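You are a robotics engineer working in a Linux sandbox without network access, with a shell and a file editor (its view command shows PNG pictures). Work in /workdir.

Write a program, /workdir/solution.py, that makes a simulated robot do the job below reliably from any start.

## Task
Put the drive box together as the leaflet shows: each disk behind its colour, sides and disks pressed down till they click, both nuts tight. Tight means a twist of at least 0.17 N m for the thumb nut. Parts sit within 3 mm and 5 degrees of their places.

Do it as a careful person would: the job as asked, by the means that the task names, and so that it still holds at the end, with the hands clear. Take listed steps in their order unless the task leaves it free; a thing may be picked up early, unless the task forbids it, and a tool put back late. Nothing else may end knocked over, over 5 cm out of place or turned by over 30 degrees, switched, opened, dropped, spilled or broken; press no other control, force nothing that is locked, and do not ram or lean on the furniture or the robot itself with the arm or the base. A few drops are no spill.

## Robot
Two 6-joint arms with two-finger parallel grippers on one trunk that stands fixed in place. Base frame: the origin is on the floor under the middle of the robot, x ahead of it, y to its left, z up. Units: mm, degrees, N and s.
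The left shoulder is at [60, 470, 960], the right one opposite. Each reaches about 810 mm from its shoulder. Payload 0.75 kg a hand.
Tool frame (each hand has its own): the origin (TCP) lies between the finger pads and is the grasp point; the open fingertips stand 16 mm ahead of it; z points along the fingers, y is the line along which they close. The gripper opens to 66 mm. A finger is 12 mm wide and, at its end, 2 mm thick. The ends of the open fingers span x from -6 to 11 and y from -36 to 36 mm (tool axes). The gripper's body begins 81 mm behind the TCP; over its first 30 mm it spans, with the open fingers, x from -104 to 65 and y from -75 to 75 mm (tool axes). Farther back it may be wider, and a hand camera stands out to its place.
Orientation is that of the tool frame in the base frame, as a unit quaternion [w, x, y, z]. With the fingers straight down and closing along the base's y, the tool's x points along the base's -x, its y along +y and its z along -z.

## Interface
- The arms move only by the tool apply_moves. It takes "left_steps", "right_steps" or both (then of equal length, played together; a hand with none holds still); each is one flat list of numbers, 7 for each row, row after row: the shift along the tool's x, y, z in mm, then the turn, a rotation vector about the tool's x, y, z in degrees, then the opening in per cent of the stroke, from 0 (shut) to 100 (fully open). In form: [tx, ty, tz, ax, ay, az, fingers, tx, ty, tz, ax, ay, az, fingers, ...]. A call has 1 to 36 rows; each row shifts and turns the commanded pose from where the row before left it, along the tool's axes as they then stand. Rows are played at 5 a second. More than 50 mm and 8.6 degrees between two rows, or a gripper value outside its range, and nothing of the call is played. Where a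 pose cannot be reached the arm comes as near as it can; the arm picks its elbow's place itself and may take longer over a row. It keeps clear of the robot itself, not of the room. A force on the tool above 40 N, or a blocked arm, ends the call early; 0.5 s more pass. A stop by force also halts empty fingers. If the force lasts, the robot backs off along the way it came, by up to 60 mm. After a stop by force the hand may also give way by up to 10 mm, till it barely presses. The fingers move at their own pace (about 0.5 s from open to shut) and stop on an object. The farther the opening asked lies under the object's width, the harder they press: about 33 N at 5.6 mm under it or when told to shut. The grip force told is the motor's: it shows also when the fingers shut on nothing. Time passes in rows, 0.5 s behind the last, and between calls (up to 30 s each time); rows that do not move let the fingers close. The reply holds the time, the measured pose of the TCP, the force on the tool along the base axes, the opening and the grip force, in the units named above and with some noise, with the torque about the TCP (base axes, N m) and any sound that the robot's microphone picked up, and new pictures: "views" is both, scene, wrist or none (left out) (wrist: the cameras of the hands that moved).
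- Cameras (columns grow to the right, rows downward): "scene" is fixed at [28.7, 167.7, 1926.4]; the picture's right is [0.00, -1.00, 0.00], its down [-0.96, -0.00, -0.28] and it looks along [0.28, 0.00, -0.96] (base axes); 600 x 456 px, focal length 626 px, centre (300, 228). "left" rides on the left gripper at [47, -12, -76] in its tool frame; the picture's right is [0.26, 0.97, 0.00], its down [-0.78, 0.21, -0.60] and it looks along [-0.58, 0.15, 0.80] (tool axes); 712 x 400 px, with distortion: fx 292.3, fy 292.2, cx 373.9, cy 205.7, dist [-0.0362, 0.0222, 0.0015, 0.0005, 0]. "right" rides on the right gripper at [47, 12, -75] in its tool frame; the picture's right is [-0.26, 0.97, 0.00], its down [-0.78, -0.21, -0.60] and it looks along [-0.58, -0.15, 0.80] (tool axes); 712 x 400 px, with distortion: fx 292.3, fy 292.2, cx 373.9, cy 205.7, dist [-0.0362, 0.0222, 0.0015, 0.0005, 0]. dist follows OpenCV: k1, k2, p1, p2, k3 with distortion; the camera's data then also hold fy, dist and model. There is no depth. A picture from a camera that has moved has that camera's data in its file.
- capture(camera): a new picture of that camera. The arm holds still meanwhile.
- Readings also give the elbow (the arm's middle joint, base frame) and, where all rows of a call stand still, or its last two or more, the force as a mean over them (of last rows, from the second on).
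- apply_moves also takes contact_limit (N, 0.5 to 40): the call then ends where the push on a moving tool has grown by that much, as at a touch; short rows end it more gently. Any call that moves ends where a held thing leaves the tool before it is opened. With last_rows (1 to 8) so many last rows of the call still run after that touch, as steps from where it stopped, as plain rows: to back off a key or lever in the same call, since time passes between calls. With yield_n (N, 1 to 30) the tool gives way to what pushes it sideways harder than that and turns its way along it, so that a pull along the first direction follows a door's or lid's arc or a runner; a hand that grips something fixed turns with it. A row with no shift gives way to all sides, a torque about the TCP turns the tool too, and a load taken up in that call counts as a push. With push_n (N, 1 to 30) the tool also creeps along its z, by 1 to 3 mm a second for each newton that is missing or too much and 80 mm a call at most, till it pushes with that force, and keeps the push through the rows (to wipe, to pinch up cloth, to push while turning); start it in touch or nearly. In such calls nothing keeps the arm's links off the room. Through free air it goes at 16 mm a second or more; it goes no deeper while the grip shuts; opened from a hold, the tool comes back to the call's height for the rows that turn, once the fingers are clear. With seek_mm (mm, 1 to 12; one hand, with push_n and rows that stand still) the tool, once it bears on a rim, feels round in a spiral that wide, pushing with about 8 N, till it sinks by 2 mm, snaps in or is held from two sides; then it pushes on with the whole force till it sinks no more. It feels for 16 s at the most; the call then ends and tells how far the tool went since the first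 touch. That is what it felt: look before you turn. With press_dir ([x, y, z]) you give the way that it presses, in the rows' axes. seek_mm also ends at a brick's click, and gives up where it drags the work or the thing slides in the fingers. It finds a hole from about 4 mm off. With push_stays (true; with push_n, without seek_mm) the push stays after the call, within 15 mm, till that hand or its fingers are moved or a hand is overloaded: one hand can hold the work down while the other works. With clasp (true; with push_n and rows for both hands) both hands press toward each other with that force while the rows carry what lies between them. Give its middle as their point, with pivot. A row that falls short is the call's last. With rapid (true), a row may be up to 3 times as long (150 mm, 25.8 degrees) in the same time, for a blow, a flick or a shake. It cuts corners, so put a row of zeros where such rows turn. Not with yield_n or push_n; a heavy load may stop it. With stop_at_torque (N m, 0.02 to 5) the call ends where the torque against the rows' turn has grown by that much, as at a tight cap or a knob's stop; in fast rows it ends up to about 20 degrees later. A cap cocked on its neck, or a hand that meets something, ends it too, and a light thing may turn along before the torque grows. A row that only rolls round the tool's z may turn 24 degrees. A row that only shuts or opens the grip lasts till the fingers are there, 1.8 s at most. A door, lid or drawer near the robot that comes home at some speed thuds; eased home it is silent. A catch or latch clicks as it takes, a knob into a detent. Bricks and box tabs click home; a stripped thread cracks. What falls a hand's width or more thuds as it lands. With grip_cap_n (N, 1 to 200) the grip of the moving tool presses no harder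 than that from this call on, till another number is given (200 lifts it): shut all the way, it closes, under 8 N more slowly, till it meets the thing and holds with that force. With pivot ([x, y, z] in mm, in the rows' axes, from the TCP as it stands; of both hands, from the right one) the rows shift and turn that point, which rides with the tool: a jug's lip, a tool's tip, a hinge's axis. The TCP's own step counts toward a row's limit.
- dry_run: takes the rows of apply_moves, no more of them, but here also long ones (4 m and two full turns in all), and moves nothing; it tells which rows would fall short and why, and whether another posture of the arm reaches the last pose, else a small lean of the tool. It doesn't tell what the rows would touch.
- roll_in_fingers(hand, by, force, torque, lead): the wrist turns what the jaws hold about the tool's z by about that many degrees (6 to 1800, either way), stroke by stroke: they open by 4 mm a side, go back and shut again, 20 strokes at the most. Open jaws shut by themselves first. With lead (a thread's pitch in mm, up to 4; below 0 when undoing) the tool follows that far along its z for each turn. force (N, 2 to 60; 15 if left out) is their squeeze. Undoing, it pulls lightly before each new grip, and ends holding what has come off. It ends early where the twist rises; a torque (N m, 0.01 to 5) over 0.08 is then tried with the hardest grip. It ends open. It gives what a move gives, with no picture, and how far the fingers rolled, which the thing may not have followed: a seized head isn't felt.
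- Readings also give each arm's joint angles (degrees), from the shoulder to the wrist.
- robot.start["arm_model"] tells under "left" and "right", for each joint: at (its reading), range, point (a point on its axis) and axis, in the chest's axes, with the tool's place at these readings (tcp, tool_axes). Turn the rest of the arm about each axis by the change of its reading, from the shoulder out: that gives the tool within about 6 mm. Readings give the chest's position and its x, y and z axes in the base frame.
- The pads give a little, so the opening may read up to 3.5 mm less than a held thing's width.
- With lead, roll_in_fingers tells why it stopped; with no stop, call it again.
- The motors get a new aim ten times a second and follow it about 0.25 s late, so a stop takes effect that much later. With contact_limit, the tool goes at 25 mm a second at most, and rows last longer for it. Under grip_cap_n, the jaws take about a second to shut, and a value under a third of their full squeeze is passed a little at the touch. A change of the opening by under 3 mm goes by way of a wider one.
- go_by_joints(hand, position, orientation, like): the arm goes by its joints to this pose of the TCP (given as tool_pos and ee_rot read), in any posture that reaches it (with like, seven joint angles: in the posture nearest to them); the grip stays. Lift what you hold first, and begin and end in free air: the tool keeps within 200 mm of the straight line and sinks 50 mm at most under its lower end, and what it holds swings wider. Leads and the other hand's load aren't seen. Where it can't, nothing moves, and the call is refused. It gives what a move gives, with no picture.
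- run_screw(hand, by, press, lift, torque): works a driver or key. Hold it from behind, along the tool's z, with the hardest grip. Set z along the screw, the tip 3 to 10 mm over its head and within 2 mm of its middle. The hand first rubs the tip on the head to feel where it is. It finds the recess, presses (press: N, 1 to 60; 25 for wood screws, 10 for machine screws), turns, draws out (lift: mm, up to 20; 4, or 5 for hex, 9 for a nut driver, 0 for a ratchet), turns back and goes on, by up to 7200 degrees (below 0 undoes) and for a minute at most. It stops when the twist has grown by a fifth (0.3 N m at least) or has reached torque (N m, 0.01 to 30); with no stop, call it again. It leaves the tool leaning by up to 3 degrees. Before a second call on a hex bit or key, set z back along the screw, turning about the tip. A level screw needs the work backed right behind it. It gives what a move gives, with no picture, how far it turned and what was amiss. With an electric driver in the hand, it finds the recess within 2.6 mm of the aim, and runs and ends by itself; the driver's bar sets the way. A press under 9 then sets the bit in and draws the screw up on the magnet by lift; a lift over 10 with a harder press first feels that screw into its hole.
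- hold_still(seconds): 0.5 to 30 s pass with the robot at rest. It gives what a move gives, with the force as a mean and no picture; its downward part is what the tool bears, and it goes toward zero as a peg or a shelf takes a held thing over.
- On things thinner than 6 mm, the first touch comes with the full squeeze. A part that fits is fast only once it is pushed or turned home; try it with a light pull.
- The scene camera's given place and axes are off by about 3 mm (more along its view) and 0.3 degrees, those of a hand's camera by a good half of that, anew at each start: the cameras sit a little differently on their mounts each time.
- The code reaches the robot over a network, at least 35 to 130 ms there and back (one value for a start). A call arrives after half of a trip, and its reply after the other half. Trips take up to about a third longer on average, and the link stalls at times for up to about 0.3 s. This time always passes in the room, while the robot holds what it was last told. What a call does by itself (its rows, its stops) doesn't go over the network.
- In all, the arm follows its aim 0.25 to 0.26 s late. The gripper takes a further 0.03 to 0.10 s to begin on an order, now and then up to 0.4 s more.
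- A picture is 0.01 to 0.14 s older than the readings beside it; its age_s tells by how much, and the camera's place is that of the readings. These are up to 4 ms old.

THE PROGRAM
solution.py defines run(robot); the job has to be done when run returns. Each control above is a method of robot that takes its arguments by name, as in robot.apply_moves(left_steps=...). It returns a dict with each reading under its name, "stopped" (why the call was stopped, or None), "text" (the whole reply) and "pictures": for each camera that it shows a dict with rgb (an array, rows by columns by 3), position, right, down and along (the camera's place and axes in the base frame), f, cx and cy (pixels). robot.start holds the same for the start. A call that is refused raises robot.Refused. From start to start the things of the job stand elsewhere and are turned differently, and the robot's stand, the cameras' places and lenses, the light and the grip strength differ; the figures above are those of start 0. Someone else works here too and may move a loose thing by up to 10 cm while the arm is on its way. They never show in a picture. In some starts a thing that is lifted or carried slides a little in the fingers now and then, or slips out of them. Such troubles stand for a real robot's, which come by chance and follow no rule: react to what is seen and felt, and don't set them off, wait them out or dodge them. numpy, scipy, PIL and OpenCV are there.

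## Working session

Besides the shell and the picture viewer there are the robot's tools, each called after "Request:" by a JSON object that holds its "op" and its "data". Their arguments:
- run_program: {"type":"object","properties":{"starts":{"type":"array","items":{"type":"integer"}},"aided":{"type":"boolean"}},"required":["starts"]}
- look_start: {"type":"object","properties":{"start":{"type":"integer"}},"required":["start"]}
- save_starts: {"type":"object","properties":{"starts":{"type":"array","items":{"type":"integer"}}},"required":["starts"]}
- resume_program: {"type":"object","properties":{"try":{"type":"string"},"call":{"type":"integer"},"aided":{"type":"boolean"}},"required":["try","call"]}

Start 0 reads:
time_s: 0.0
left_tool_pos: [330.4, 335.3, 1075.6]
left_ee_rot: [-0.005, 0.001, 1.0, 0.004]
left_contact_force: [-0.4, -0.1, 0.4]
left_moment: [-0.06, 0.01, 0.02]
left_width: 65.9
left_grip_force: 0.1
left_joint angles: [26.6, -10.3, 0.0, 98.5, -0.1, 92.6, 26.4]
left_elbow: [64.0, 468.1, 1266.1]
right_tool_pos: [390.1, -616.0, 957.1]
right_ee_rot: [-0.012, 0.003, 1.0, 0.004]
right_contact_force: [0.0, 0.2, -0.8]
right_moment: [0.0, -0.03, -0.01]
right_width: 65.9
right_grip_force: 0.0
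right_joint angles: [-23.8, 4.5, 0.0, 104.5, -0.1, 72.6, -23.5]
right_elbow: [136.0, -503.0, 1253.9]
chest position: [0.1, 0.1, 960.0]
chest axes: [[1.0, -0.0002, 0.0], [0.0002, 1.0, 0.0], [0.0, 0.0, 1.0]]
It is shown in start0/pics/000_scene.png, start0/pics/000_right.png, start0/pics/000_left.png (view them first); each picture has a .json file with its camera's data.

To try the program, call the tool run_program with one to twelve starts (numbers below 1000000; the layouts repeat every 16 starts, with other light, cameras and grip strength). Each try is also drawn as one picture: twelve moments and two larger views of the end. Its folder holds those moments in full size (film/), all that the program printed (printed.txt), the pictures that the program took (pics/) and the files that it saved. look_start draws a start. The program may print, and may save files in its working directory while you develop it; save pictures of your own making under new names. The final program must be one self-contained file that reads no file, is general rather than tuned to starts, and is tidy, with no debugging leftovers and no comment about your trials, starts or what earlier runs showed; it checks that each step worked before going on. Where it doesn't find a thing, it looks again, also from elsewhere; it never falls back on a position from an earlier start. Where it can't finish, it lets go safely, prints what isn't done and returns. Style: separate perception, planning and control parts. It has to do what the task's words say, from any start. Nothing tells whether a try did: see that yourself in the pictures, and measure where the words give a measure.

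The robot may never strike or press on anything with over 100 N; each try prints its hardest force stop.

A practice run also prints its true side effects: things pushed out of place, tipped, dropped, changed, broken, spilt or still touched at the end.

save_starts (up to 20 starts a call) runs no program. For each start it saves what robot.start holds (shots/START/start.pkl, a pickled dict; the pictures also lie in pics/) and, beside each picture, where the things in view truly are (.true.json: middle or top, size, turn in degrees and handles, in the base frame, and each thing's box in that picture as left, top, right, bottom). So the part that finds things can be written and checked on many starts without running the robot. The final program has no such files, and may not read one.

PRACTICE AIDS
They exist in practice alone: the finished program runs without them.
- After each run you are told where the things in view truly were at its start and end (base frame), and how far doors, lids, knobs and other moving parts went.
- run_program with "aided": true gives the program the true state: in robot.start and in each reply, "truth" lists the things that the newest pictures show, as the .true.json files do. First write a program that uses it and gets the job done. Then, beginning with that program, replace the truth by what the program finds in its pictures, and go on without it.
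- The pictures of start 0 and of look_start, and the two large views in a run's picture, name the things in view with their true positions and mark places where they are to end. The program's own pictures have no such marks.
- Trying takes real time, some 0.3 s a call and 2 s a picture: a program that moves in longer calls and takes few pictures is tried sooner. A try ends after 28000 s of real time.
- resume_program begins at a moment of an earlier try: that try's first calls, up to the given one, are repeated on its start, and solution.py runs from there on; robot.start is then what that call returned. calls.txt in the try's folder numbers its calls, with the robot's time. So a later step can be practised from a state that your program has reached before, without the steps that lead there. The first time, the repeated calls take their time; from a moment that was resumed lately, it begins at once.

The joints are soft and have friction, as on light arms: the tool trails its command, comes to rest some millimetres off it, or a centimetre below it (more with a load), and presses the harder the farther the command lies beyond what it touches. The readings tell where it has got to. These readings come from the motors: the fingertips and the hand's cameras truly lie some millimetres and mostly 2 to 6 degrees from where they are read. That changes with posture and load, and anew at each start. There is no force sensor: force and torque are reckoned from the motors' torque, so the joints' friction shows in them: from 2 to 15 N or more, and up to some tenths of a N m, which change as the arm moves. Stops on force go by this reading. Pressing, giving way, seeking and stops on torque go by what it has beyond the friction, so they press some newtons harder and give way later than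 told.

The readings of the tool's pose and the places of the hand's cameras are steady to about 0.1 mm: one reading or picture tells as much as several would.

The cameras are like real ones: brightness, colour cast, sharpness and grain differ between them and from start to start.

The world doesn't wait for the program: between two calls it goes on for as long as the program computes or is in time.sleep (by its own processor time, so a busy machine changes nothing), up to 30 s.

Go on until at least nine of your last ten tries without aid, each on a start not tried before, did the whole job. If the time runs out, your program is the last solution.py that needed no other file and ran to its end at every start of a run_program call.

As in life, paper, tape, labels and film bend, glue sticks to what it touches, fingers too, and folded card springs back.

```bash
cd /workdir; ls -laR . | head -50; cat start0/pics/*.json; nproc; free -g
```

```text
.:
total 16
drwxr-xr-x  4 agent agent 4096 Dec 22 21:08 .
drwxr-xr-x 22 root  root  4096 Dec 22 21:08 ..
drwxr-xr-x  2 agent agent 4096 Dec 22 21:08 pics
drwxr-xr-x  3 agent agent 4096 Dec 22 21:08 start0

./pics:
total 8
drwxr-xr-x 2 agent agent 4096 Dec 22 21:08 .
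drwxr-xr-x 4 agent agent 4096 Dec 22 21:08 ..

./start0:
total 12
drwxr-xr-x 3 agent agent 4096 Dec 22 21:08 .
drwxr-xr-x 4 agent agent 4096 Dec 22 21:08 ..
drwxr-xr-x 2 agent agent 4096 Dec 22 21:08 pics

./start0/pics:
total 1116
drwxr-xr-x 2 agent agent   4096 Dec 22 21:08 .
drwxr-xr-x 3 agent agent   4096 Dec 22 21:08 ..
-rw-r--r-- 1 agent agent    272 Jan  1  1970 000_left.json
-rw-r--r-- 1 agent agent 392794 Jan  1  1970 000_left.png
-rw-r--r-- 1 agent agent    274 Jan  1  1970 000_right.json
-rw-r--r-- 1 agent agent 298239 Jan  1  1970 000_right.png
-rw-r--r-- 1 agent agent    190 Jan  1  1970 000_scene.json
-rw-r--r-- 1 agent agent 426946 Jan  1  1970 000_scene.png
{"position": [283.5, 322.4, 1152.3], "right": [-0.2544, 0.967, 0.0109], "down": [0.7822, 0.1992, 0.5904], "along": [0.5688, 0.1587, -0.807], "f": 292.3, "cx": 373.9, "cy": 205.7, "fy": 292.2, "dist": [-0.0362, 0.0222, 0.0015, 0.0005, 0], "model": "radial", "age_s": 0.113}{"position": [344.9, -604.6, 1034.8], "right": [0.261, 0.9654, 0.003], "down": [0.7889, -0.2152, 0.5757], "along": [0.5563, -0.1479, -0.8177], "f": 292.3, "cx": 373.9, "cy": 205.7, "fy": 292.2, "dist": [-0.0362, 0.0222, 0.0015, 0.0005, 0], "model": "radial", "age_s": 0.132}{"position": [28.7, 167.7, 1926.4], "right": [0.0003, -1.0, 0.0], "down": [-0.959, -0.0003, -0.2834], "along": [0.2834, 0.0001, -0.959], "f": 626.4, "cx": 300.0, "cy": 228.0, "age_s": 0.117}2
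               total        used        free      shared  buff/cache   available
Mem:               3           0           3           0           0           3
Swap:              0           0           0
```

View /workdir/start0/pics/000_scene.png

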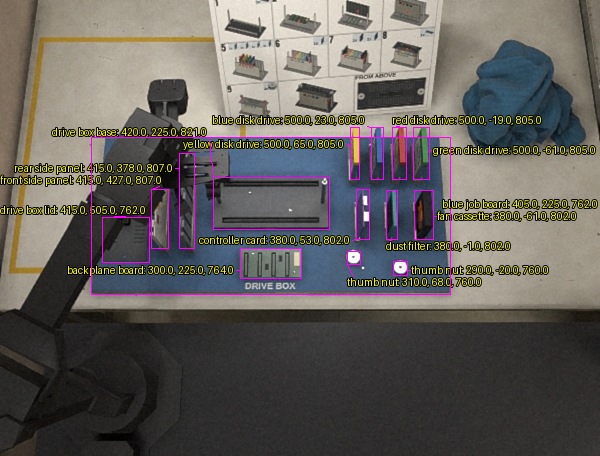

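View /workdir/start0/pics/000_right.png

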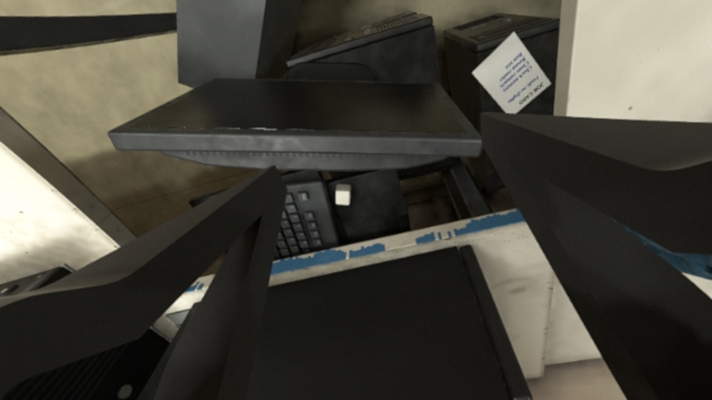

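View /workdir/start0/pics/000_left.png

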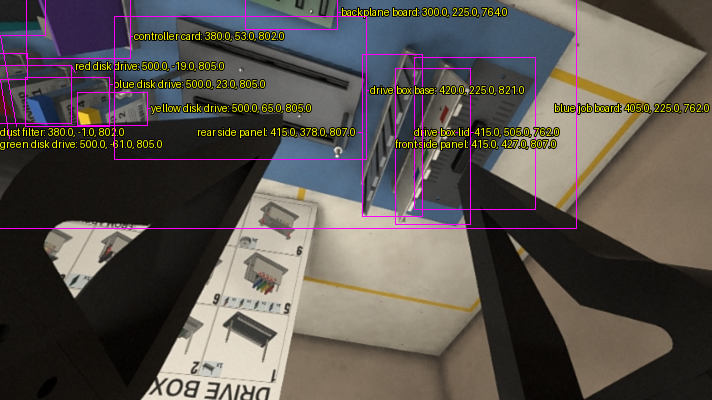

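Request:
{"op": "save_starts", "data": {"starts": [0,1,2,3,4,5,6,7,8,9,10,11,12,13,14,15]}}

```text
shots/0: start.pkl, pics/000_scene.true.json, pics/000_right.true.json, pics/000_left.true.json
shots/1: start.pkl, pics/000_scene.true.json, pics/000_right.true.json, pics/000_left.true.json
shots/2: start.pkl, pics/000_scene.true.json, pics/000_right.true.json, pics/000_left.true.json
shots/3: start.pkl, pics/000_scene.true.json, pics/000_right.true.json, pics/000_left.true.json
shots/4: start.pkl, pics/000_scene.true.json, pics/000_right.true.json, pics/000_left.true.json
shots/5: start.pkl, pics/000_scene.true.json, pics/000_right.true.json, pics/000_left.true.json
shots/6: start.pkl, pics/000_scene.true.json, pics/000_right.true.json, pics/000_left.true.json
shots/7: start.pkl, pics/000_scene.true.json, pics/000_right.true.json, pics/000_left.true.json
shots/8: start.pkl, pics/000_scene.true.json, pics/000_right.true.json, pics/000_left.true.json
shots/9: start.pkl, pics/000_scene.true.json, pics/000_right.true.json, pics/000_left.true.json
shots/10: start.pkl, pics/000_scene.true.json, pics/000_right.true.json, pics/000_left.true.json
shots/11: start.pkl, pics/000_scene.true.json, pics/000_right.true.json, pics/000_left.true.json
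shots/12: start.pkl, pics/000_scene.true.json, pics/000_right.true.json, pics/000_left.true.json
shots/13: start.pkl, pics/000_scene.true.json, pics/000_right.true.json, pics/000_left.true.json
shots/14: start.pkl, pics/000_scene.true.json, pics/000_right.true.json, pics/000_left.true.json
shots/15: start.pkl, pics/000_scene.true.json, pics/000_right.true.json, pics/000_left.true.json
```

```bash
cd /workdir; ls -R shots/0; cat shots/0/pics/000_scene.true.json; echo; python3 -c "
import pickle
d=pickle.load(open('shots/0/start.pkl','rb'))
for k,v in d.items():
    if k=='pictures':
        for c,p in v.items(): print(c,{a:(b if a!='rgb' else b.shape) for a,b in p.items()})
    else: print(k,':',v)
"; python3 -c "import cv2,scipy,numpy,sys;print(cv2.__version__,scipy.__version__,numpy.__version__,sys.version)"; pip list 2>/dev/null; which gcc g++ cc
```

```text
shots/0:
pics
start.pkl

shots/0/pics:
000_left.json
000_left.png
000_left.true.json
000_right.json
000_right.png
000_right.true.json
000_scene.json
000_scene.png
000_scene.true.json
{"time_s": 0.0, "things": [{"name": "backplane board", "centre": [300.0, 225.0, 764.0], "size": [116.0, 56.0, 9.0], "yaw": -90.0, "tilt": 0, "foot_top_z": [760.0, 769.0], "box": [240, 248, 301, 278]}, {"name": "fan cassette", "centre": [380.0, -61.0, 802.0], "size": [15.0, 70.0, 100.0], "yaw": -90.0, "tilt": 0, "foot_top_z": [752.0, 852.0], "box": [414, 190, 433, 239]}, {"name": "dust filter", "centre": [380.0, -1.0, 802.0], "size": [6.0, 70.0, 100.0], "yaw": -90.0, "tilt": 0, "foot_top_z": [752.0, 852.0], "box": [386, 190, 397, 239]}, {"name": "controller card", "centre": [380.0, 53.0, 802.0], "size": [10.0, 70.0, 100.0], "yaw": -90.0, "tilt": 2, "foot_top_z": [752.0, 852.0], "box": [356, 189, 369, 239]}, {"name": "drive box lid", "centre":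 [415.0, 505.0, 762.0], "size": [220.0, 84.0, 21.0], "yaw": 0.0, "tilt": 0, "foot_top_z": [752.0, 773.0], "box": [102, 217, 149, 262]}, {"name": "front side panel", "centre": [415.0, 427.0, 807.0], "size": [180.0, 7.0, 110.0], "yaw": 0.0, "tilt": 0, "foot_top_z": [752.0, 862.0], "box": [151, 189, 168, 248]}, {"name": "rear side panel", "centre": [415.0, 378.0, 807.0], "size": [180.0, 7.0, 110.0], "yaw": 0.0, "tilt": 0, "foot_top_z": [752.0, 862.0], "box": [179, 153, 194, 248]}, {"name": "red disk drive", "centre": [500.0, -19.0, 805.0], "size": [10.0, 70.0, 106.0], "yaw": -90.0, "tilt": 0, "foot_top_z": [752.0, 858.0], "box": [392, 127, 406, 179]}, {"name": "yellow disk drive", "centre": [500.0, 65.0, 805.0], "size": [10.0, 70.0, 106.0], "yaw": -90.0, "tilt": 0, "foot_top_z": [752.0, 858.0], "box": [350, 127, 359, 179]}, {"name": "green disk drive", "centre": [500.0, -61.0, 805.0], "size": [10.0, 70.0, 106.0], "yaw": -90.0, "tilt": 0, "foot_top_z": [752.0, 858.0], "box": [413, 127, 429, 179]}, {"name": "blue disk drive", "centre": [500.0, 23.0, 805.0], "size": [10.0, 70.0, 106.0], "yaw": -90.0, "tilt": 0, "foot_top_z": [752.0, 858.0], "box": [371, 127, 383, 179]}, {"name": "thumb nut", "centre": [310.0, 68.0, 760.0], "size": [24.0, 24.0, 16.0], "yaw": -86.0, "tilt": 0, "foot_top_z": [752.0, 768.0], "box": [347, 251, 360, 264]}, {"name": "thumb nut", "centre": [290.0, -20.0, 760.0], "size": [24.0, 24.0, 16.0], "yaw": -90.0, "tilt": 0, "foot_top_z": [752.0, 768.0], "box": [393, 261, 407, 275]}, {"name": "drive box base", "centre": [420.0, 225.0, 821.0], "size": [224.0, 104.0, 137.0], "yaw": -90.0, "tilt": 0, "foot_top_z": [752.0, 889.0], "box": [213, 177, 329, 229]}, {"name": "blue job board", "centre": [405.0, 225.0, 762.0], "size": [680.0, 320.0, 44.0], "yaw": -90.0, "tilt":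 0, "foot_top_z": [740.0, 784.0], "box": [91, 137, 450, 294]}]}
stopped : None
text : time_s: 0.0
left_tool_pos: [330.4, 335.3, 1075.6]
left_ee_rot: [-0.005, 0.001, 1.0, 0.004]
left_contact_force: [-0.4, -0.1, 0.4]
left_moment: [-0.06, 0.01, 0.02]
left_width: 65.9
left_grip_force: 0.1
left_joint angles: [26.6, -10.3, 0.0, 98.5, -0.1, 92.6, 26.4]
left_elbow: [64.0, 468.1, 1266.1]
right_tool_pos: [390.1, -616.0, 957.1]
right_ee_rot: [-0.012, 0.003, 1.0, 0.004]
right_contact_force: [0.0, 0.2, -0.8]
right_moment: [0.0, -0.03, -0.01]
right_width: 65.9
right_grip_force: 0.0
right_joint angles: [-23.8, 4.5, 0.0, 104.5, -0.1, 72.6, -23.5]
right_elbow: [136.0, -503.0, 1253.9]
chest position: [0.1, 0.1, 960.0]
chest axes: [[1.0, -0.0002, 0.0], [0.0002, 1.0, 0.0], [0.0, 0.0, 1.0]]
time_s : 0.0
left_tool_pos : [330.4, 335.3, 1075.6]
left_ee_rot : [-0.005, 0.001, 1.0, 0.004]
left_contact_force : [-0.4, -0.1, 0.4]
left_moment : [-0.06, 0.01, 0.02]
left_width : 65.9
left_grip_force : 0.1
left_joint angles : [26.6, -10.3, 0.0, 98.5, -0.1, 92.6, 26.4]
left_elbow : [64.0, 468.1, 1266.1]
right_tool_pos : [390.1, -616.0, 957.1]
right_ee_rot : [-0.012, 0.003, 1.0, 0.004]
right_contact_force : [0.0, 0.2, -0.8]
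right_moment : [0.0, -0.03, -0.01]
right_width : 65.9
right_grip_force : 0.0
right_joint angles : [-23.8, 4.5, 0.0, 104.5, -0.1, 72.6, -23.5]
right_elbow : [136.0, -503.0, 1253.9]
chest position : [0.1, 0.1, 960.0]
chest axes : [[1.0, -0.0002, 0.0], [0.0002, 1.0, 0.0], [0.0, 0.0, 1.0]]
scene {'position': array([  28.7,  167.7, 1926.4]), 'right': array([ 3.e-04, -1.e+00,  0.e+00]), 'down': array([-9.590e-01, -3.000e-04, -2.834e-01]), 'along': array([ 2.834e-01,  1.000e-04, -9.590e-01]), 'f': 626.4, 'cx': 300.0, 'cy': 228.0, 'age_s': 0.117, 'rgb': (456, 600, 3)}
right {'position': array([ 344.9, -604.6, 1034.8]), 'right': array([0.261 , 0.9654, 0.003 ]), 'down': array([ 0.7889, -0.2152,  0.5757]), 'along': array([ 0.5563, -0.1479, -0.8177]), 'f': 292.3, 'cx': 373.9, 'cy': 205.7, 'fy': 292.2, 'dist': array([-0.0362,  0.0222,  0.0015,  0.0005,  0.    ]), 'model': 'radial', 'age_s': 0.132, 'rgb': (400, 712, 3)}
left {'position': array([ 283.5,  322.4, 1152.3]), 'right': array([-0.2544,  0.967 ,  0.0109]), 'down': array([0.7822, 0.1992, 0.5904]), 'along': array([ 0.5688,  0.1587, -0.807 ]), 'f': 292.3, 'cx': 373.9, 'cy': 205.7, 'fy': 292.2, 'dist': array([-0.0362,  0.0222,  0.0015,  0.0005,  0.    ]), 'model': 'radial', 'age_s': 0.113, 'rgb': (400, 712, 3)}
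arm_model : {'left': {'at': [26.56, -10.33, 0.0, 98.51, -0.11, 92.63, 26.43], 'range': [[-175.0, 175.0], [-104.0, 70.0], [0.0, 0.0], [2.0, 178.0], [-175.0, 175.0], [-105.0, 126.0], [-175.0, 175.0]], 'point': [[60.0, 470.0, -48.0], [60.0, 470.0, 0.0], [60.0, 470.0, 0.0], [64.3, 467.9, 305.8], [243.1, 378.5, 312.2], [332.5, 333.8, 315.3], [331.2, 334.6, 210.6]], 'axis': [[0.0, 0.0, -1.0], [0.4472, 0.8945, 0.0], [0.0, 0.0, 0.0], [0.4472, 0.8945, 0.0], [-0.894, 0.4469, -0.0318], [0.4471, 0.8945, 0.0019], [0.0118, -0.008, 0.9999]], 'slides': [False, False, False, False, False, False, False], 'tcp': [330.2, 335.4, 115.6], 'tool_axes': [[-0.9999, 0.0013, 0.011], [0.0014, 1.0, 0.008], [-0.011, 0.008, -0.9999]]}, 'right': {'at': [-23.78, 4.48, 0.0, 104.5, -0.13, 72.59, -23.49], 'range': [[-175.0, 175.0], [-104.0, 70.0], [0.0, 0.0], [2.0, 178.0], [-175.0, 175.0], [-105.0, 126.0], [-175.0, 175.0]], 'point': [[60.0, -470.0, -48.1], [60.0, -470.0, 0.0], [60.0, -470.0, 0.0], [135.8, -503.4, 294.4], [308.8, -579.6, 229.4], [395.4, -617.8, 196.8], [392.6, -616.8, 92.1]], 'axis': [[0.0, 0.0, 1.0], [0.4032, 0.9151, 0.0], [0.0, 0.0, 0.0], [0.4032, 0.9151, 0.0], [0.8653, -0.3813, -0.3253], [0.4026, 0.9154, -0.0021], [-0.026, 0.0091, -0.9996]], 'slides': [False, False, False, False, False, False, False], 'tcp': [390.3, -616.0, -2.8], 'tool_axes': [[-0.9997, 0.0051, 0.0252], [0.0053, 0.9999, 0.009], [-0.0252, 0.0091, -0.9996]]}}
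4.12.0 1.16.1 2.3.5 3.13.15 (main, Aug  5 2026, 12:25:43) [GCC 15.3.0]which: no gcc in (/usr/local/sbin:/usr/local/bin:/usr/sbin:/usr/bin:/sbin:/bin)
which: no g++ in (/usr/local/sbin:/usr/local/bin:/usr/sbin:/usr/bin:/sbin:/bin)
which: no cc in (/usr/local/sbin:/usr/local/bin:/usr/sbin:/usr/bin:/sbin:/bin)
```

```bash
cd /workdir; python3 -c "
import cv2,numpy as np
ims=[cv2.imread(f'shots/{i}/pics/000_scene.png') for i in range(16)]
cv2.imwrite('pics/s0.png',cv2.resize(ims[0],None,fx=3,fy=3,interpolation=cv2.INTER_CUBIC))
print([i.shape for i in ims])
cv2.imwrite('pics/m1.png',np.vstack([np.hstack(ims[i*3:i*3+3]) for i in range(3)]))
cv2.imwrite('pics/m2.png',np.vstack([np.hstack(ims[7+i*3:7+i*3+3]) for i in range(3)]))
import json,pickle
for i in range(16):
    t=json.load(open(f'shots/{i}/pics/000_scene.true.json'))
    d=pickle.load(open(f'shots/{i}/start.pkl','rb'))
    print(i,d['scene']['position'],d['scene']['f'],d['left_tool_pos'],d['right_tool_pos'],d['chest position'],d['left']['f'])
    if i<5:
      for a in t['things']: print('   ',a['name'],a['centre'],a['size'],a['yaw'],a['tilt'])
    else:
      for a in t['things']:
        if a['name'] in('drive box base','drive box lid'): print('   ',a['name'],a['centre'],a['size'],a['yaw'],a['tilt'])
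"
```

```text
[(456, 600, 3), (456, 600, 3), (456, 600, 3), (456, 600, 3), (456, 600, 3), (456, 600, 3), (456, 600, 3), (456, 600, 3), (456, 600, 3), (456, 600, 3), (456, 600, 3), (456, 600, 3), (456, 600, 3), (456, 600, 3), (456, 600, 3), (456, 600, 3)]Traceback (most recent call last):
  File "<string>", line 12, in <module>
    print(i,d['scene']['position'],d['scene']['f'],d['left_tool_pos'],d['right_tool_pos'],d['chest position'],d['left']['f'])
            ~^^^^^^^^^
KeyError: 'scene'
```

View /workdir/pics/s0.png

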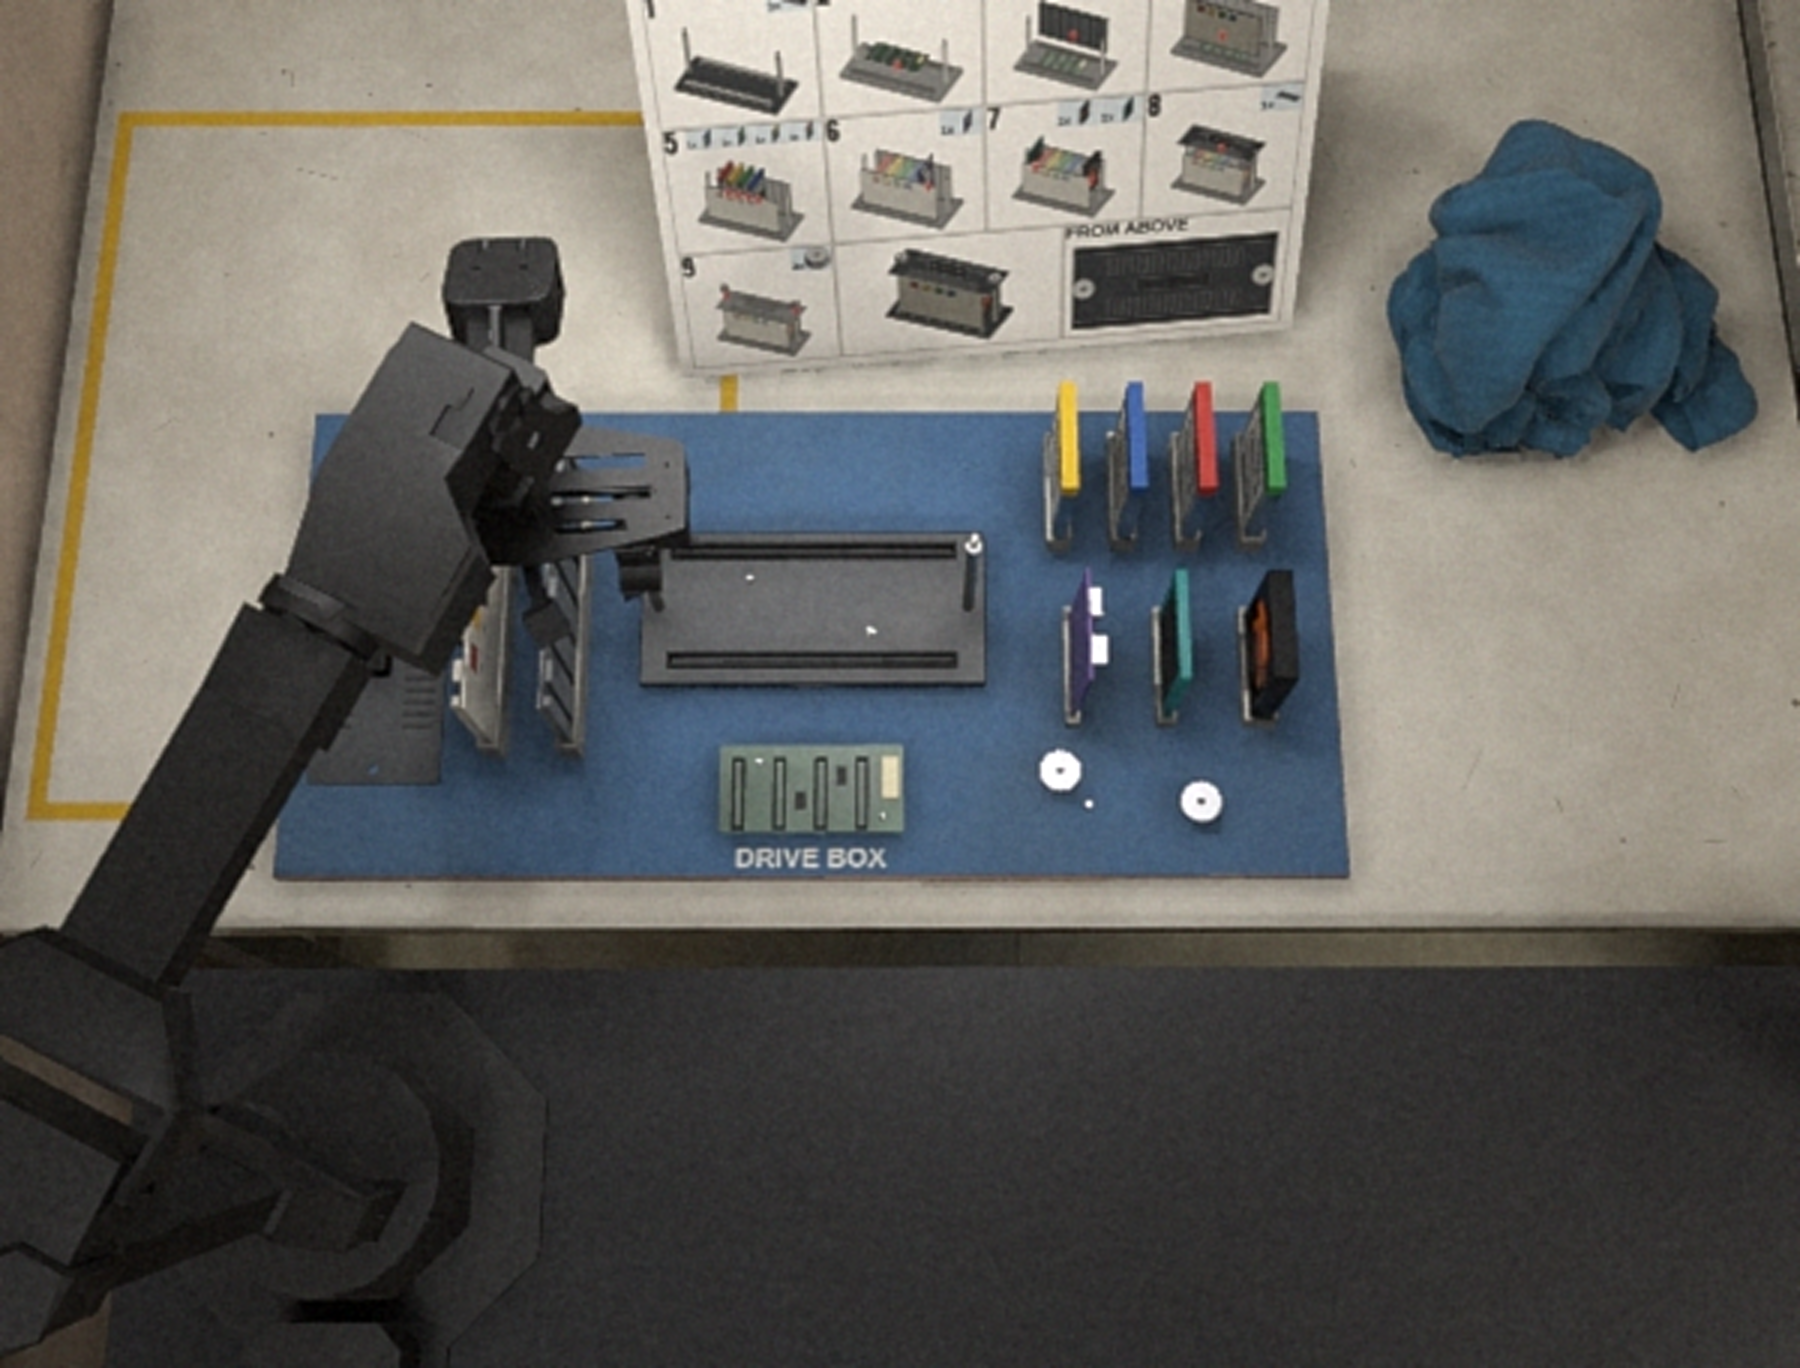

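View /workdir/pics/m1.png

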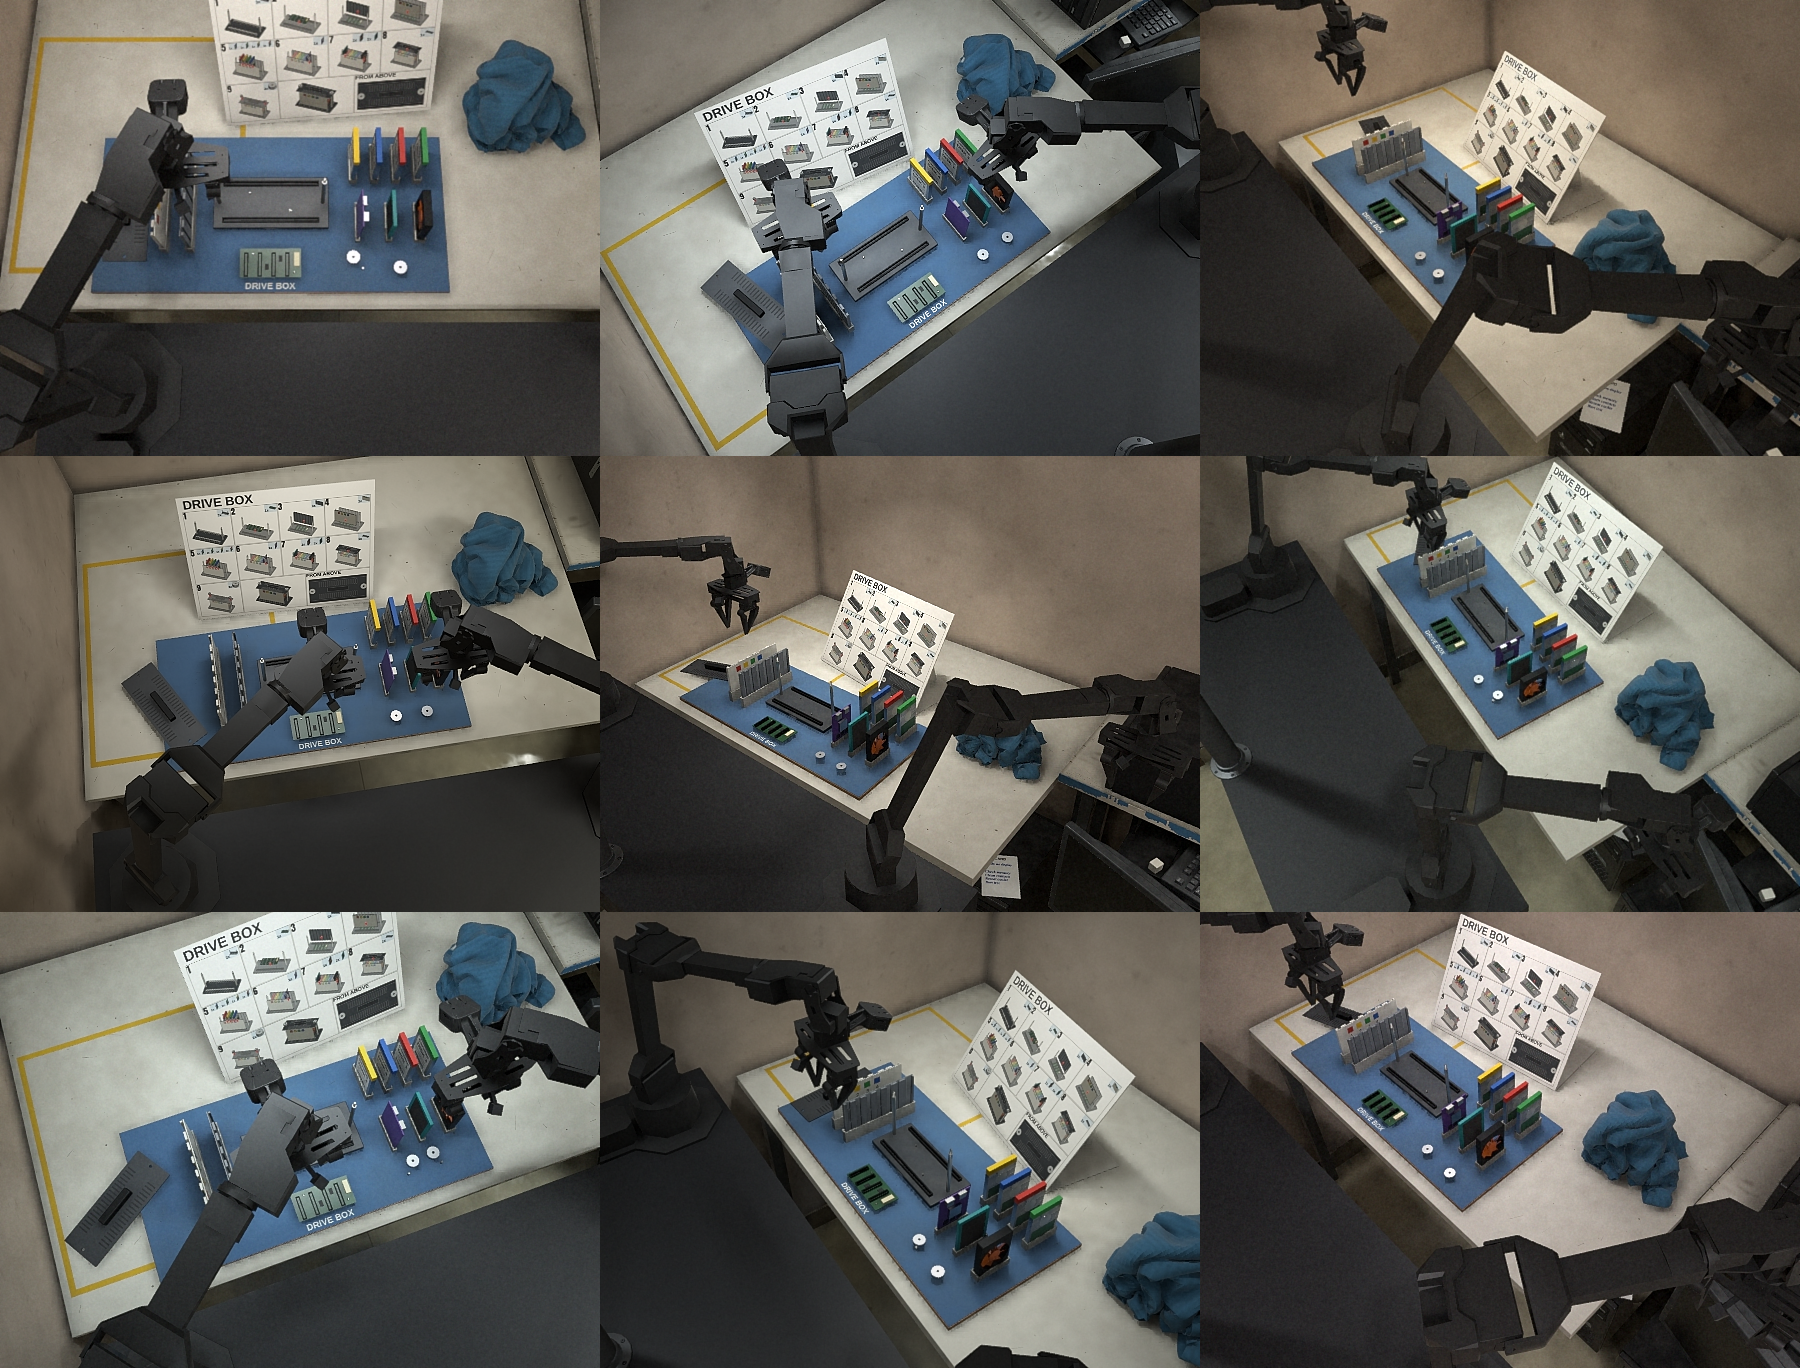

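```bash
cd /workdir; cat > t1.py <<'E'
import json,pickle,numpy as np
np.set_printoptions(precision=1,suppress=True)
rel={}
for i in range(16):
    th={}
    for c in ('scene',):
        t=json.load(open(f'shots/{i}/pics/000_{c}.true.json'))
    d=pickle.load(open(f'shots/{i}/start.pkl','rb'))
    P=d['pictures']
    b=[a for a in t['things'] if a['name']=='drive box base'][0]
    print(i,'cam',P['scene']['position'],P['scene']['f'],'L',d['left_tool_pos'],'R',d['right_tool_pos'],d['chest position'],P['left']['f'],'base',b['centre'],b['yaw'], d['arm_model']['left']['point'][1],d['arm_model']['right']['point'][1])
    y=np.radians(b['yaw']+90);R=np.array([[np.cos(y),-np.sin(y),0],[np.sin(y),np.cos(y),0],[0,0,1]])
    for a in t['things']:
        rel.setdefault(a['name'],[]).append((i,R.T@(np.array(a['centre'])-[*b['centre'][:2],b['foot_top_z'][0]]),a['yaw']-b['yaw'],a['tilt'],a['size']))
for k,v in rel.items():
    print(k,len(v))
    if k in('drive box lid','thumb nut','backplane board'):
        for e in v: print('   ',*e)
    else:
        A=np.array([[*e[1],e[2],e[3],*e[4]] for e in v]);print('   ',A.min(0),A.max(0))
E
python3 t1.py
```

```text
0 cam [  28.7  167.7 1926.4] 626.4 L [330.4, 335.3, 1075.6] R [390.1, -616.0, 957.1] [0.1, 0.1, 960.0] 292.3 base [420.0, 225.0, 821.0] -90.0 [60.0, 470.0, 0.0] [60.0, -470.0, 0.0]
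1 cam [   8.4  390.3 2050.8] 626.4 L [446.1, 277.2, 998.5] R [340.2, -91.9, 1009.2] [-0.2, -0.1, 960.1] 292.3 base [420.0, 125.0, 821.0] -90.0 [60.0, 470.0, 0.0] [60.0, -470.0, 0.0]
2 cam [ -70.7 -863.1 1645.6] 538.4 L [352.4, 224.6, 1075.2] R [422.3, -763.0, 981.9] [0.1, 0.1, 959.9] 292.3 base [470.0, 125.0, 821.0] -90.0 [60.0, 470.0, 0.0] [60.0, -470.0, 0.0]
3 cam [ -47.   225.2 2083.4] 626.4 L [326.9, 133.9, 1017.5] R [335.8, -106.7, 994.6] [-0.0, -0.0, 960.0] 292.3 base [470.0, 125.0, 821.0] -90.0 [60.0, 470.0, 0.0] [60.0, -470.0, 0.0]
4 cam [-511.5 -941.1 1766.3] 626.4 L [354.2, 221.3, 1039.4] R [423.4, -760.9, 997.8] [0.2, -0.0, 960.2] 292.3 base [470.0, 125.0, 821.0] -90.0 [60.0, 470.0, 0.0] [60.0, -470.0, 0.0]
5 cam [ -54.  -876.3 2053.3] 626.4 L [420.7, 233.1, 1005.8] R [342.2, -698.5, 1059.9] [-0.1, -0.0, 960.1] 292.3 base [520.0, 125.0, 821.0] -90.0 [60.0, 470.0, 0.0] [60.0, -470.0, 0.0]
6 cam [ 110.9  237.6 1834.3] 566.1 L [304.8, 178.7, 1067.0] R [332.6, -115.8, 1005.4] [0.1, -0.0, 960.0] 292.3 base [420.0, 125.0, 821.0] -90.0 [60.0, 470.0, 0.0] [60.0, -470.0, 0.0]
7 cam [ -64.9 -615.5 1746.3] 626.4 L [267.7, 110.3, 1068.9] R [342.2, -695.2, 965.4] [-0.1, -0.0, 960.0] 292.3 base [470.0, 125.0, 821.0] -90.0 [60.0, 470.0, 0.0] [60.0, -470.0, 0.0]
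8 cam [ -24.3 -653.1 1741.7] 551.2 L [349.0, 229.9, 1058.1] R [363.3, -670.3, 1062.6] [-0.2, 0.0, 959.8] 292.3 base [520.0, 175.0, 821.0] -90.0 [60.0, 470.0, 0.0] [60.0, -470.0, 0.0]
9 cam [-122.6 -343.9 1892.3] 626.4 L [355.3, 219.2, 1043.4] R [346.2, -62.9, 966.8] [0.0, 0.0, 960.1] 292.3 base [470.0, 175.0, 821.0] -90.0 [60.0, 470.0, 0.0] [60.0, -470.0, 0.0]
10 cam [-540.2 -787.  1803.5] 626.4 L [322.8, 143.3, 1038.0] R [340.6, -696.5, 965.4] [-0.1, -0.1, 960.1] 292.3 base [470.0, 125.0, 821.0] -90.0 [60.0, 470.0, 0.0] [60.0, -470.0, 0.0]
11 cam [  21.2  287.2 1748.3] 594.2 L [359.5, 212.6, 1031.2] R [273.4, -94.3, 1084.4] [-0.0, -0.0, 960.1] 292.3 base [370.0, 125.0, 821.0] -90.0 [60.0, 470.0, 0.0] [60.0, -470.0, 0.0]
12 cam [ -47.  -388.7 1874.1] 626.4 L [387.4, 390.7, 1002.8] R [352.5, 6.6, 966.5] [-0.1, 0.2, 960.0] 292.3 base [420.0, 225.0, 821.0] -90.0 [60.0, 470.0, 0.0] [60.0, -470.0, 0.0]
13 cam [-302.3 -676.1 2040. ] 626.4 L [413.2, 426.3, 1005.1] R [349.2, -44.6, 966.6] [0.1, 0.1, 960.1] 292.3 base [470.0, 225.0, 821.0] -90.0 [60.0, 470.0, 0.0] [60.0, -470.0, 0.0]Traceback (most recent call last):
  File "/workdir/t1.py", line 14, in <module>
    rel.setdefault(a['name'],[]).append((i,R.T@(np.array(a['centre'])-[*b['centre'][:2],b['foot_top_z'][0]]),a['yaw']-b['yaw'],a['tilt'],a['size']))
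                                                                                                             ~^^^^^^^
KeyError: 'yaw'
```

Request:
{"op": "look_start", "data": {"start": 7}}

```text
time_s: 0.0
left_tool_pos: [267.7, 110.3, 1068.9]
left_ee_rot: [-0.003, 0.002, 1.0, 0.007]
left_contact_force: [0.8, -0.1, -0.3]
left_moment: [-0.01, 0.01, 0.0]
left_width: 66.0
left_grip_force: 0.1
left_joint angles: [60.0, 11.7, 0.0, 73.1, 0.0, 96.1, 59.8]
left_elbow: [119.8, 366.9, 1241.9]
right_tool_pos: [342.2, -695.2, 965.4]
right_ee_rot: [-0.011, 0.001, 1.0, 0.009]
right_contact_force: [0.1, 0.2, 0.3]
right_moment: [-0.02, -0.02, 0.0]
right_width: 66.0
right_grip_force: 0.0
right_joint angles: [-38.6, 4.0, 0.0, 103.4, 0.0, 74.2, -38.5]
right_elbow: [123.0, -520.2, 1255.0]
chest position: [-0.1, -0.0, 960.0]
chest axes: [[1.0, -0.0002, 0.0], [0.0002, 1.0, 0.0], [0.0, 0.0, 1.0]]
pictures: runs/002_start7/pics/000_scene.png, runs/002_start7/pics/000_right.png, runs/002_start7/pics/000_left.png
```

```bash
cd /workdir; sed -i "s/a\['yaw'\]-b/a.get('yaw',np.nan)-b/; s/a\['tilt'\]/a.get('tilt',np.nan)/; s/a\['size'\]/a.get('size',[0,0,0])/" t1.py; python3 t1.py | tail -n +15
```

```text
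14 cam [ -21.9 -819.7 1700.4] 523.5 L [439.1, 270.2, 1011.2] R [422.9, -761.2, 950.8] [-0.0, 0.0, 960.0] 292.3 base [470.0, 125.0, 821.0] -90.0 [60.0, 470.0, 0.0] [60.0, -470.0, 0.0]
15 cam [-156.9 -322.1 1399. ] 626.4 L [310.2, 169.2, 1050.7] R [323.4, -140.8, 1019.6] [-0.0, 0.0, 960.1] 292.3 base [470.0, 125.0, 821.0] -90.0 [60.0, 470.0, 0.0] [60.0, -470.0, 0.0]
backplane board 16
    0 [-120.    0.   12.] 0.0 0 [116.0, 56.0, 9.0]
    1 [-120.    0.   12.] 0.0 0 [116.0, 56.0, 9.0]
    2 [-120.    0.   12.] 0.0 0 [116.0, 56.0, 9.0]
    3 [-120.    0.   12.] 0.0 0 [116.0, 56.0, 9.0]
    4 [-120.    0.   12.] 0.0 0 [116.0, 56.0, 9.0]
    5 [-120.    0.   12.] 0.0 0 [116.0, 56.0, 9.0]
    6 [-120.    0.   12.] 0.0 0 [116.0, 56.0, 9.0]
    7 [-120.    0.   12.] 0.0 0 [116.0, 56.0, 9.0]
    8 [-120.    0.   12.] 0.0 0 [116.0, 56.0, 9.0]
    9 [-120.    0.   12.] 0.0 0 [116.0, 56.0, 9.0]
    10 [-120.    0.   12.] 0.0 0 [116.0, 56.0, 9.0]
    11 [-120.    0.   12.] 0.0 0 [116.0, 56.0, 9.0]
    12 [-120.    0.   12.] 0.0 0 [116.0, 56.0, 9.0]
    13 [-120.    0.   12.] 0.0 0 [116.0, 56.0, 9.0]
    14 [-120.    0.   12.] 0.0 0 [116.0, 56.0, 9.0]
    15 [-120.    0.   12.] 0.0 0 [116.0, 56.0, 9.0]
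fan cassette 16
    [ -40. -286.   50.    0.    0.   15.   70.  100.] [ -40. -286.   50.    0.    0.   15.   70.  100.]
dust filter 16
    [ -40. -226.   50.    0.    0.    6.   70.  100.] [ -40. -226.   50.    0.    0.    6.   70.  100.]
controller card 16
    [ -40. -172.   50.    0.    2.   10.   70.  100.] [ -40. -172.   50.    0.    2.   10.   70.  100.]
drive box lid 16
    0 [ -5. 280.  10.] 90.0 0 [220.0, 84.0, 21.0]
    1 [ 78. 296.  10.] 104.0 0 [220.0, 84.0, 21.0]
    2 [ 54. 359.   9.] -15.0 5 [220.0, 84.0, 21.0]
    3 [-26. 333.  10.] 120.0 0 [220.0, 84.0, 21.0]
    4 [-15. 370.   8.] 13.0 5 [220.0, 84.0, 21.0]
    5 [ 16. 359.   9.] 147.0 5 [220.0, 84.0, 21.0]
    6 [ -1. 380.   7.] 34.0 4 [220.0, 84.0, 21.0]
    7 [-30. 303.  10.] 95.0 0 [220.0, 84.0, 21.0]
    8 [  2. 368.   8.] 15.0 5 [220.0, 84.0, 21.0]
    9 [-36. 370.   7.] 70.0 7 [220.0, 84.0, 21.0]
    10 [ 12. 365.   8.] -37.0 5 [220.0, 84.0, 21.0]
    11 [-69. 345.  10.] 81.0 11 [220.0, 84.0, 21.0]
    12 [ 20. 333.  10.] 106.0 0 [220.0, 84.0, 21.0]
    13 [-15. 365.   8.] 146.0 5 [220.0, 84.0, 21.0]
    14 [ 59. 344.  10.] 246.0 8 [220.0, 84.0, 21.0]
    15 [ 26. 375.   8.] 163.0 5 [220.0, 84.0, 21.0]
front side panel 16
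    [ -5. 202.  55.  90.   0. 180.   7. 110.] [ -5. 202.  55.  90.   0. 180.   7. 110.]
rear side panel 16
    [ -5. 153.  55.  90.   0. 180.   7. 110.] [ -5. 153.  55.  90.   0. 180.   7. 110.]
red disk drive 16
    [  80. -244.   53.    0.    0.   10.   70.  106.] [  80. -244.   53.    0.    0.   10.   70.  106.]
yellow disk drive 16
    [  80. -160.   53.    0.    0.   10.   70.  106.] [  80. -160.   53.    0.    0.   10.   70.  106.]
green disk drive 16
    [  80. -286.   53.    0.    0.   10.   70.  106.] [  80. -286.   53.    0.    0.   10.   70.  106.]
blue disk drive 16
    [  80. -202.   53.    0.    0.   10.   70.  106.] [  80. -202.   53.    0.    0.   10.   70.  106.]
thumb nut 32
    0 [-110. -157.    8.] 4.0 0 [24.0, 24.0, 16.0]
    0 [-130. -245.    8.] 0.0 0 [24.0, 24.0, 16.0]
    1 [-130. -175.    8.] 0.0 0 [24.0, 24.0, 16.0]
    1 [-130. -245.    8.] 0.0 0 [24.0, 24.0, 16.0]
    2 [-138. -186.    8.] 34.0 0 [24.0, 24.0, 16.0]
    2 [-137. -259.    8.] 240.0 0 [24.0, 24.0, 16.0]
    3 [-130. -175.    8.] 0.0 0 [24.0, 24.0, 16.0]
    3 [-130. -245.    8.] 0.0 0 [24.0, 24.0, 16.0]
    4 [-130. -175.    8.] 0.0 0 [24.0, 24.0, 16.0]
    4 [-130. -245.    8.] 0.0 0 [24.0, 24.0, 16.0]
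    5 [-130. -175.    8.] 0.0 0 [24.0, 24.0, 16.0]
    5 [-114. -242.    8.] -85.0 0 [24.0, 24.0, 16.0]
    6 [-110. -190.    8.] -89.0 0 [24.0, 24.0, 16.0]
    6 [-108. -234.    8.] 2.0 0 [24.0, 24.0, 16.0]
    7 [-118. -168.    8.] 265.0 0 [24.0, 24.0, 16.0]
    7 [-130. -245.    8.] 0.0 0 [24.0, 24.0, 16.0]
    8 [-130. -175.    8.] 0.0 0 [24.0, 24.0, 16.0]
    8 [-137. -259.    8.] 106.0 0 [24.0, 24.0, 16.0]
    9 [-130. -175.    8.] 0.0 0 [24.0, 24.0, 16.0]
    9 [-116. -241.    8.] 119.0 0 [24.0, 24.0, 16.0]
    10 [-130. -175.    8.] 0.0 0 [24.0, 24.0, 16.0]
    10 [-146. -259.    8.] 236.0 0 [24.0, 24.0, 16.0]
    11 [-121. -191.    8.] 151.0 0 [24.0, 24.0, 16.0]
    11 [-130. -245.    8.] 0.0 0 [24.0, 24.0, 16.0]
    12 [-130. -175.    8.] 0.0 0 [24.0, 24.0, 16.0]
    12 [-130. -245.    8.] 0.0 0 [24.0, 24.0, 16.0]
    13 [-145. -159.    8.] 96.0 0 [24.0, 24.0, 16.0]
    13 [-130. -245.    8.] 0.0 0 [24.0, 24.0, 16.0]
    14 [-130. -175.    8.] 0.0 0 [24.0, 24.0, 16.0]
    14 [-130. -245.    8.] 0.0 0 [24.0, 24.0, 16.0]
    15 [-130. -175.    8.] 0.0 0 [24.0, 24.0, 16.0]
    15 [-148. -226.    8.] 238.0 0 [24.0, 24.0, 16.0]
drive box base 16
    [  0.   0.  69.   0.   0. 224. 104. 137.] [  0.   0.  69.   0.   0. 224. 104. 137.]
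blue job board 16
    [-15.   0.  10.   0.   0. 680. 320.  44.] [-15.   0.  10.   0.   0. 680. 320.  44.]
drive box leaflet 7
    [277. -97. 121. -10.   0. 420. 193. 265.] [301.  -2. 121.   6.   0. 420. 193. 265.]
blue staff t-shirt 1
    [ 207. -490.   32.   nan   nan    0.    0.    0.] [ 207. -490.   32.   nan   nan    0.    0.    0.]
```

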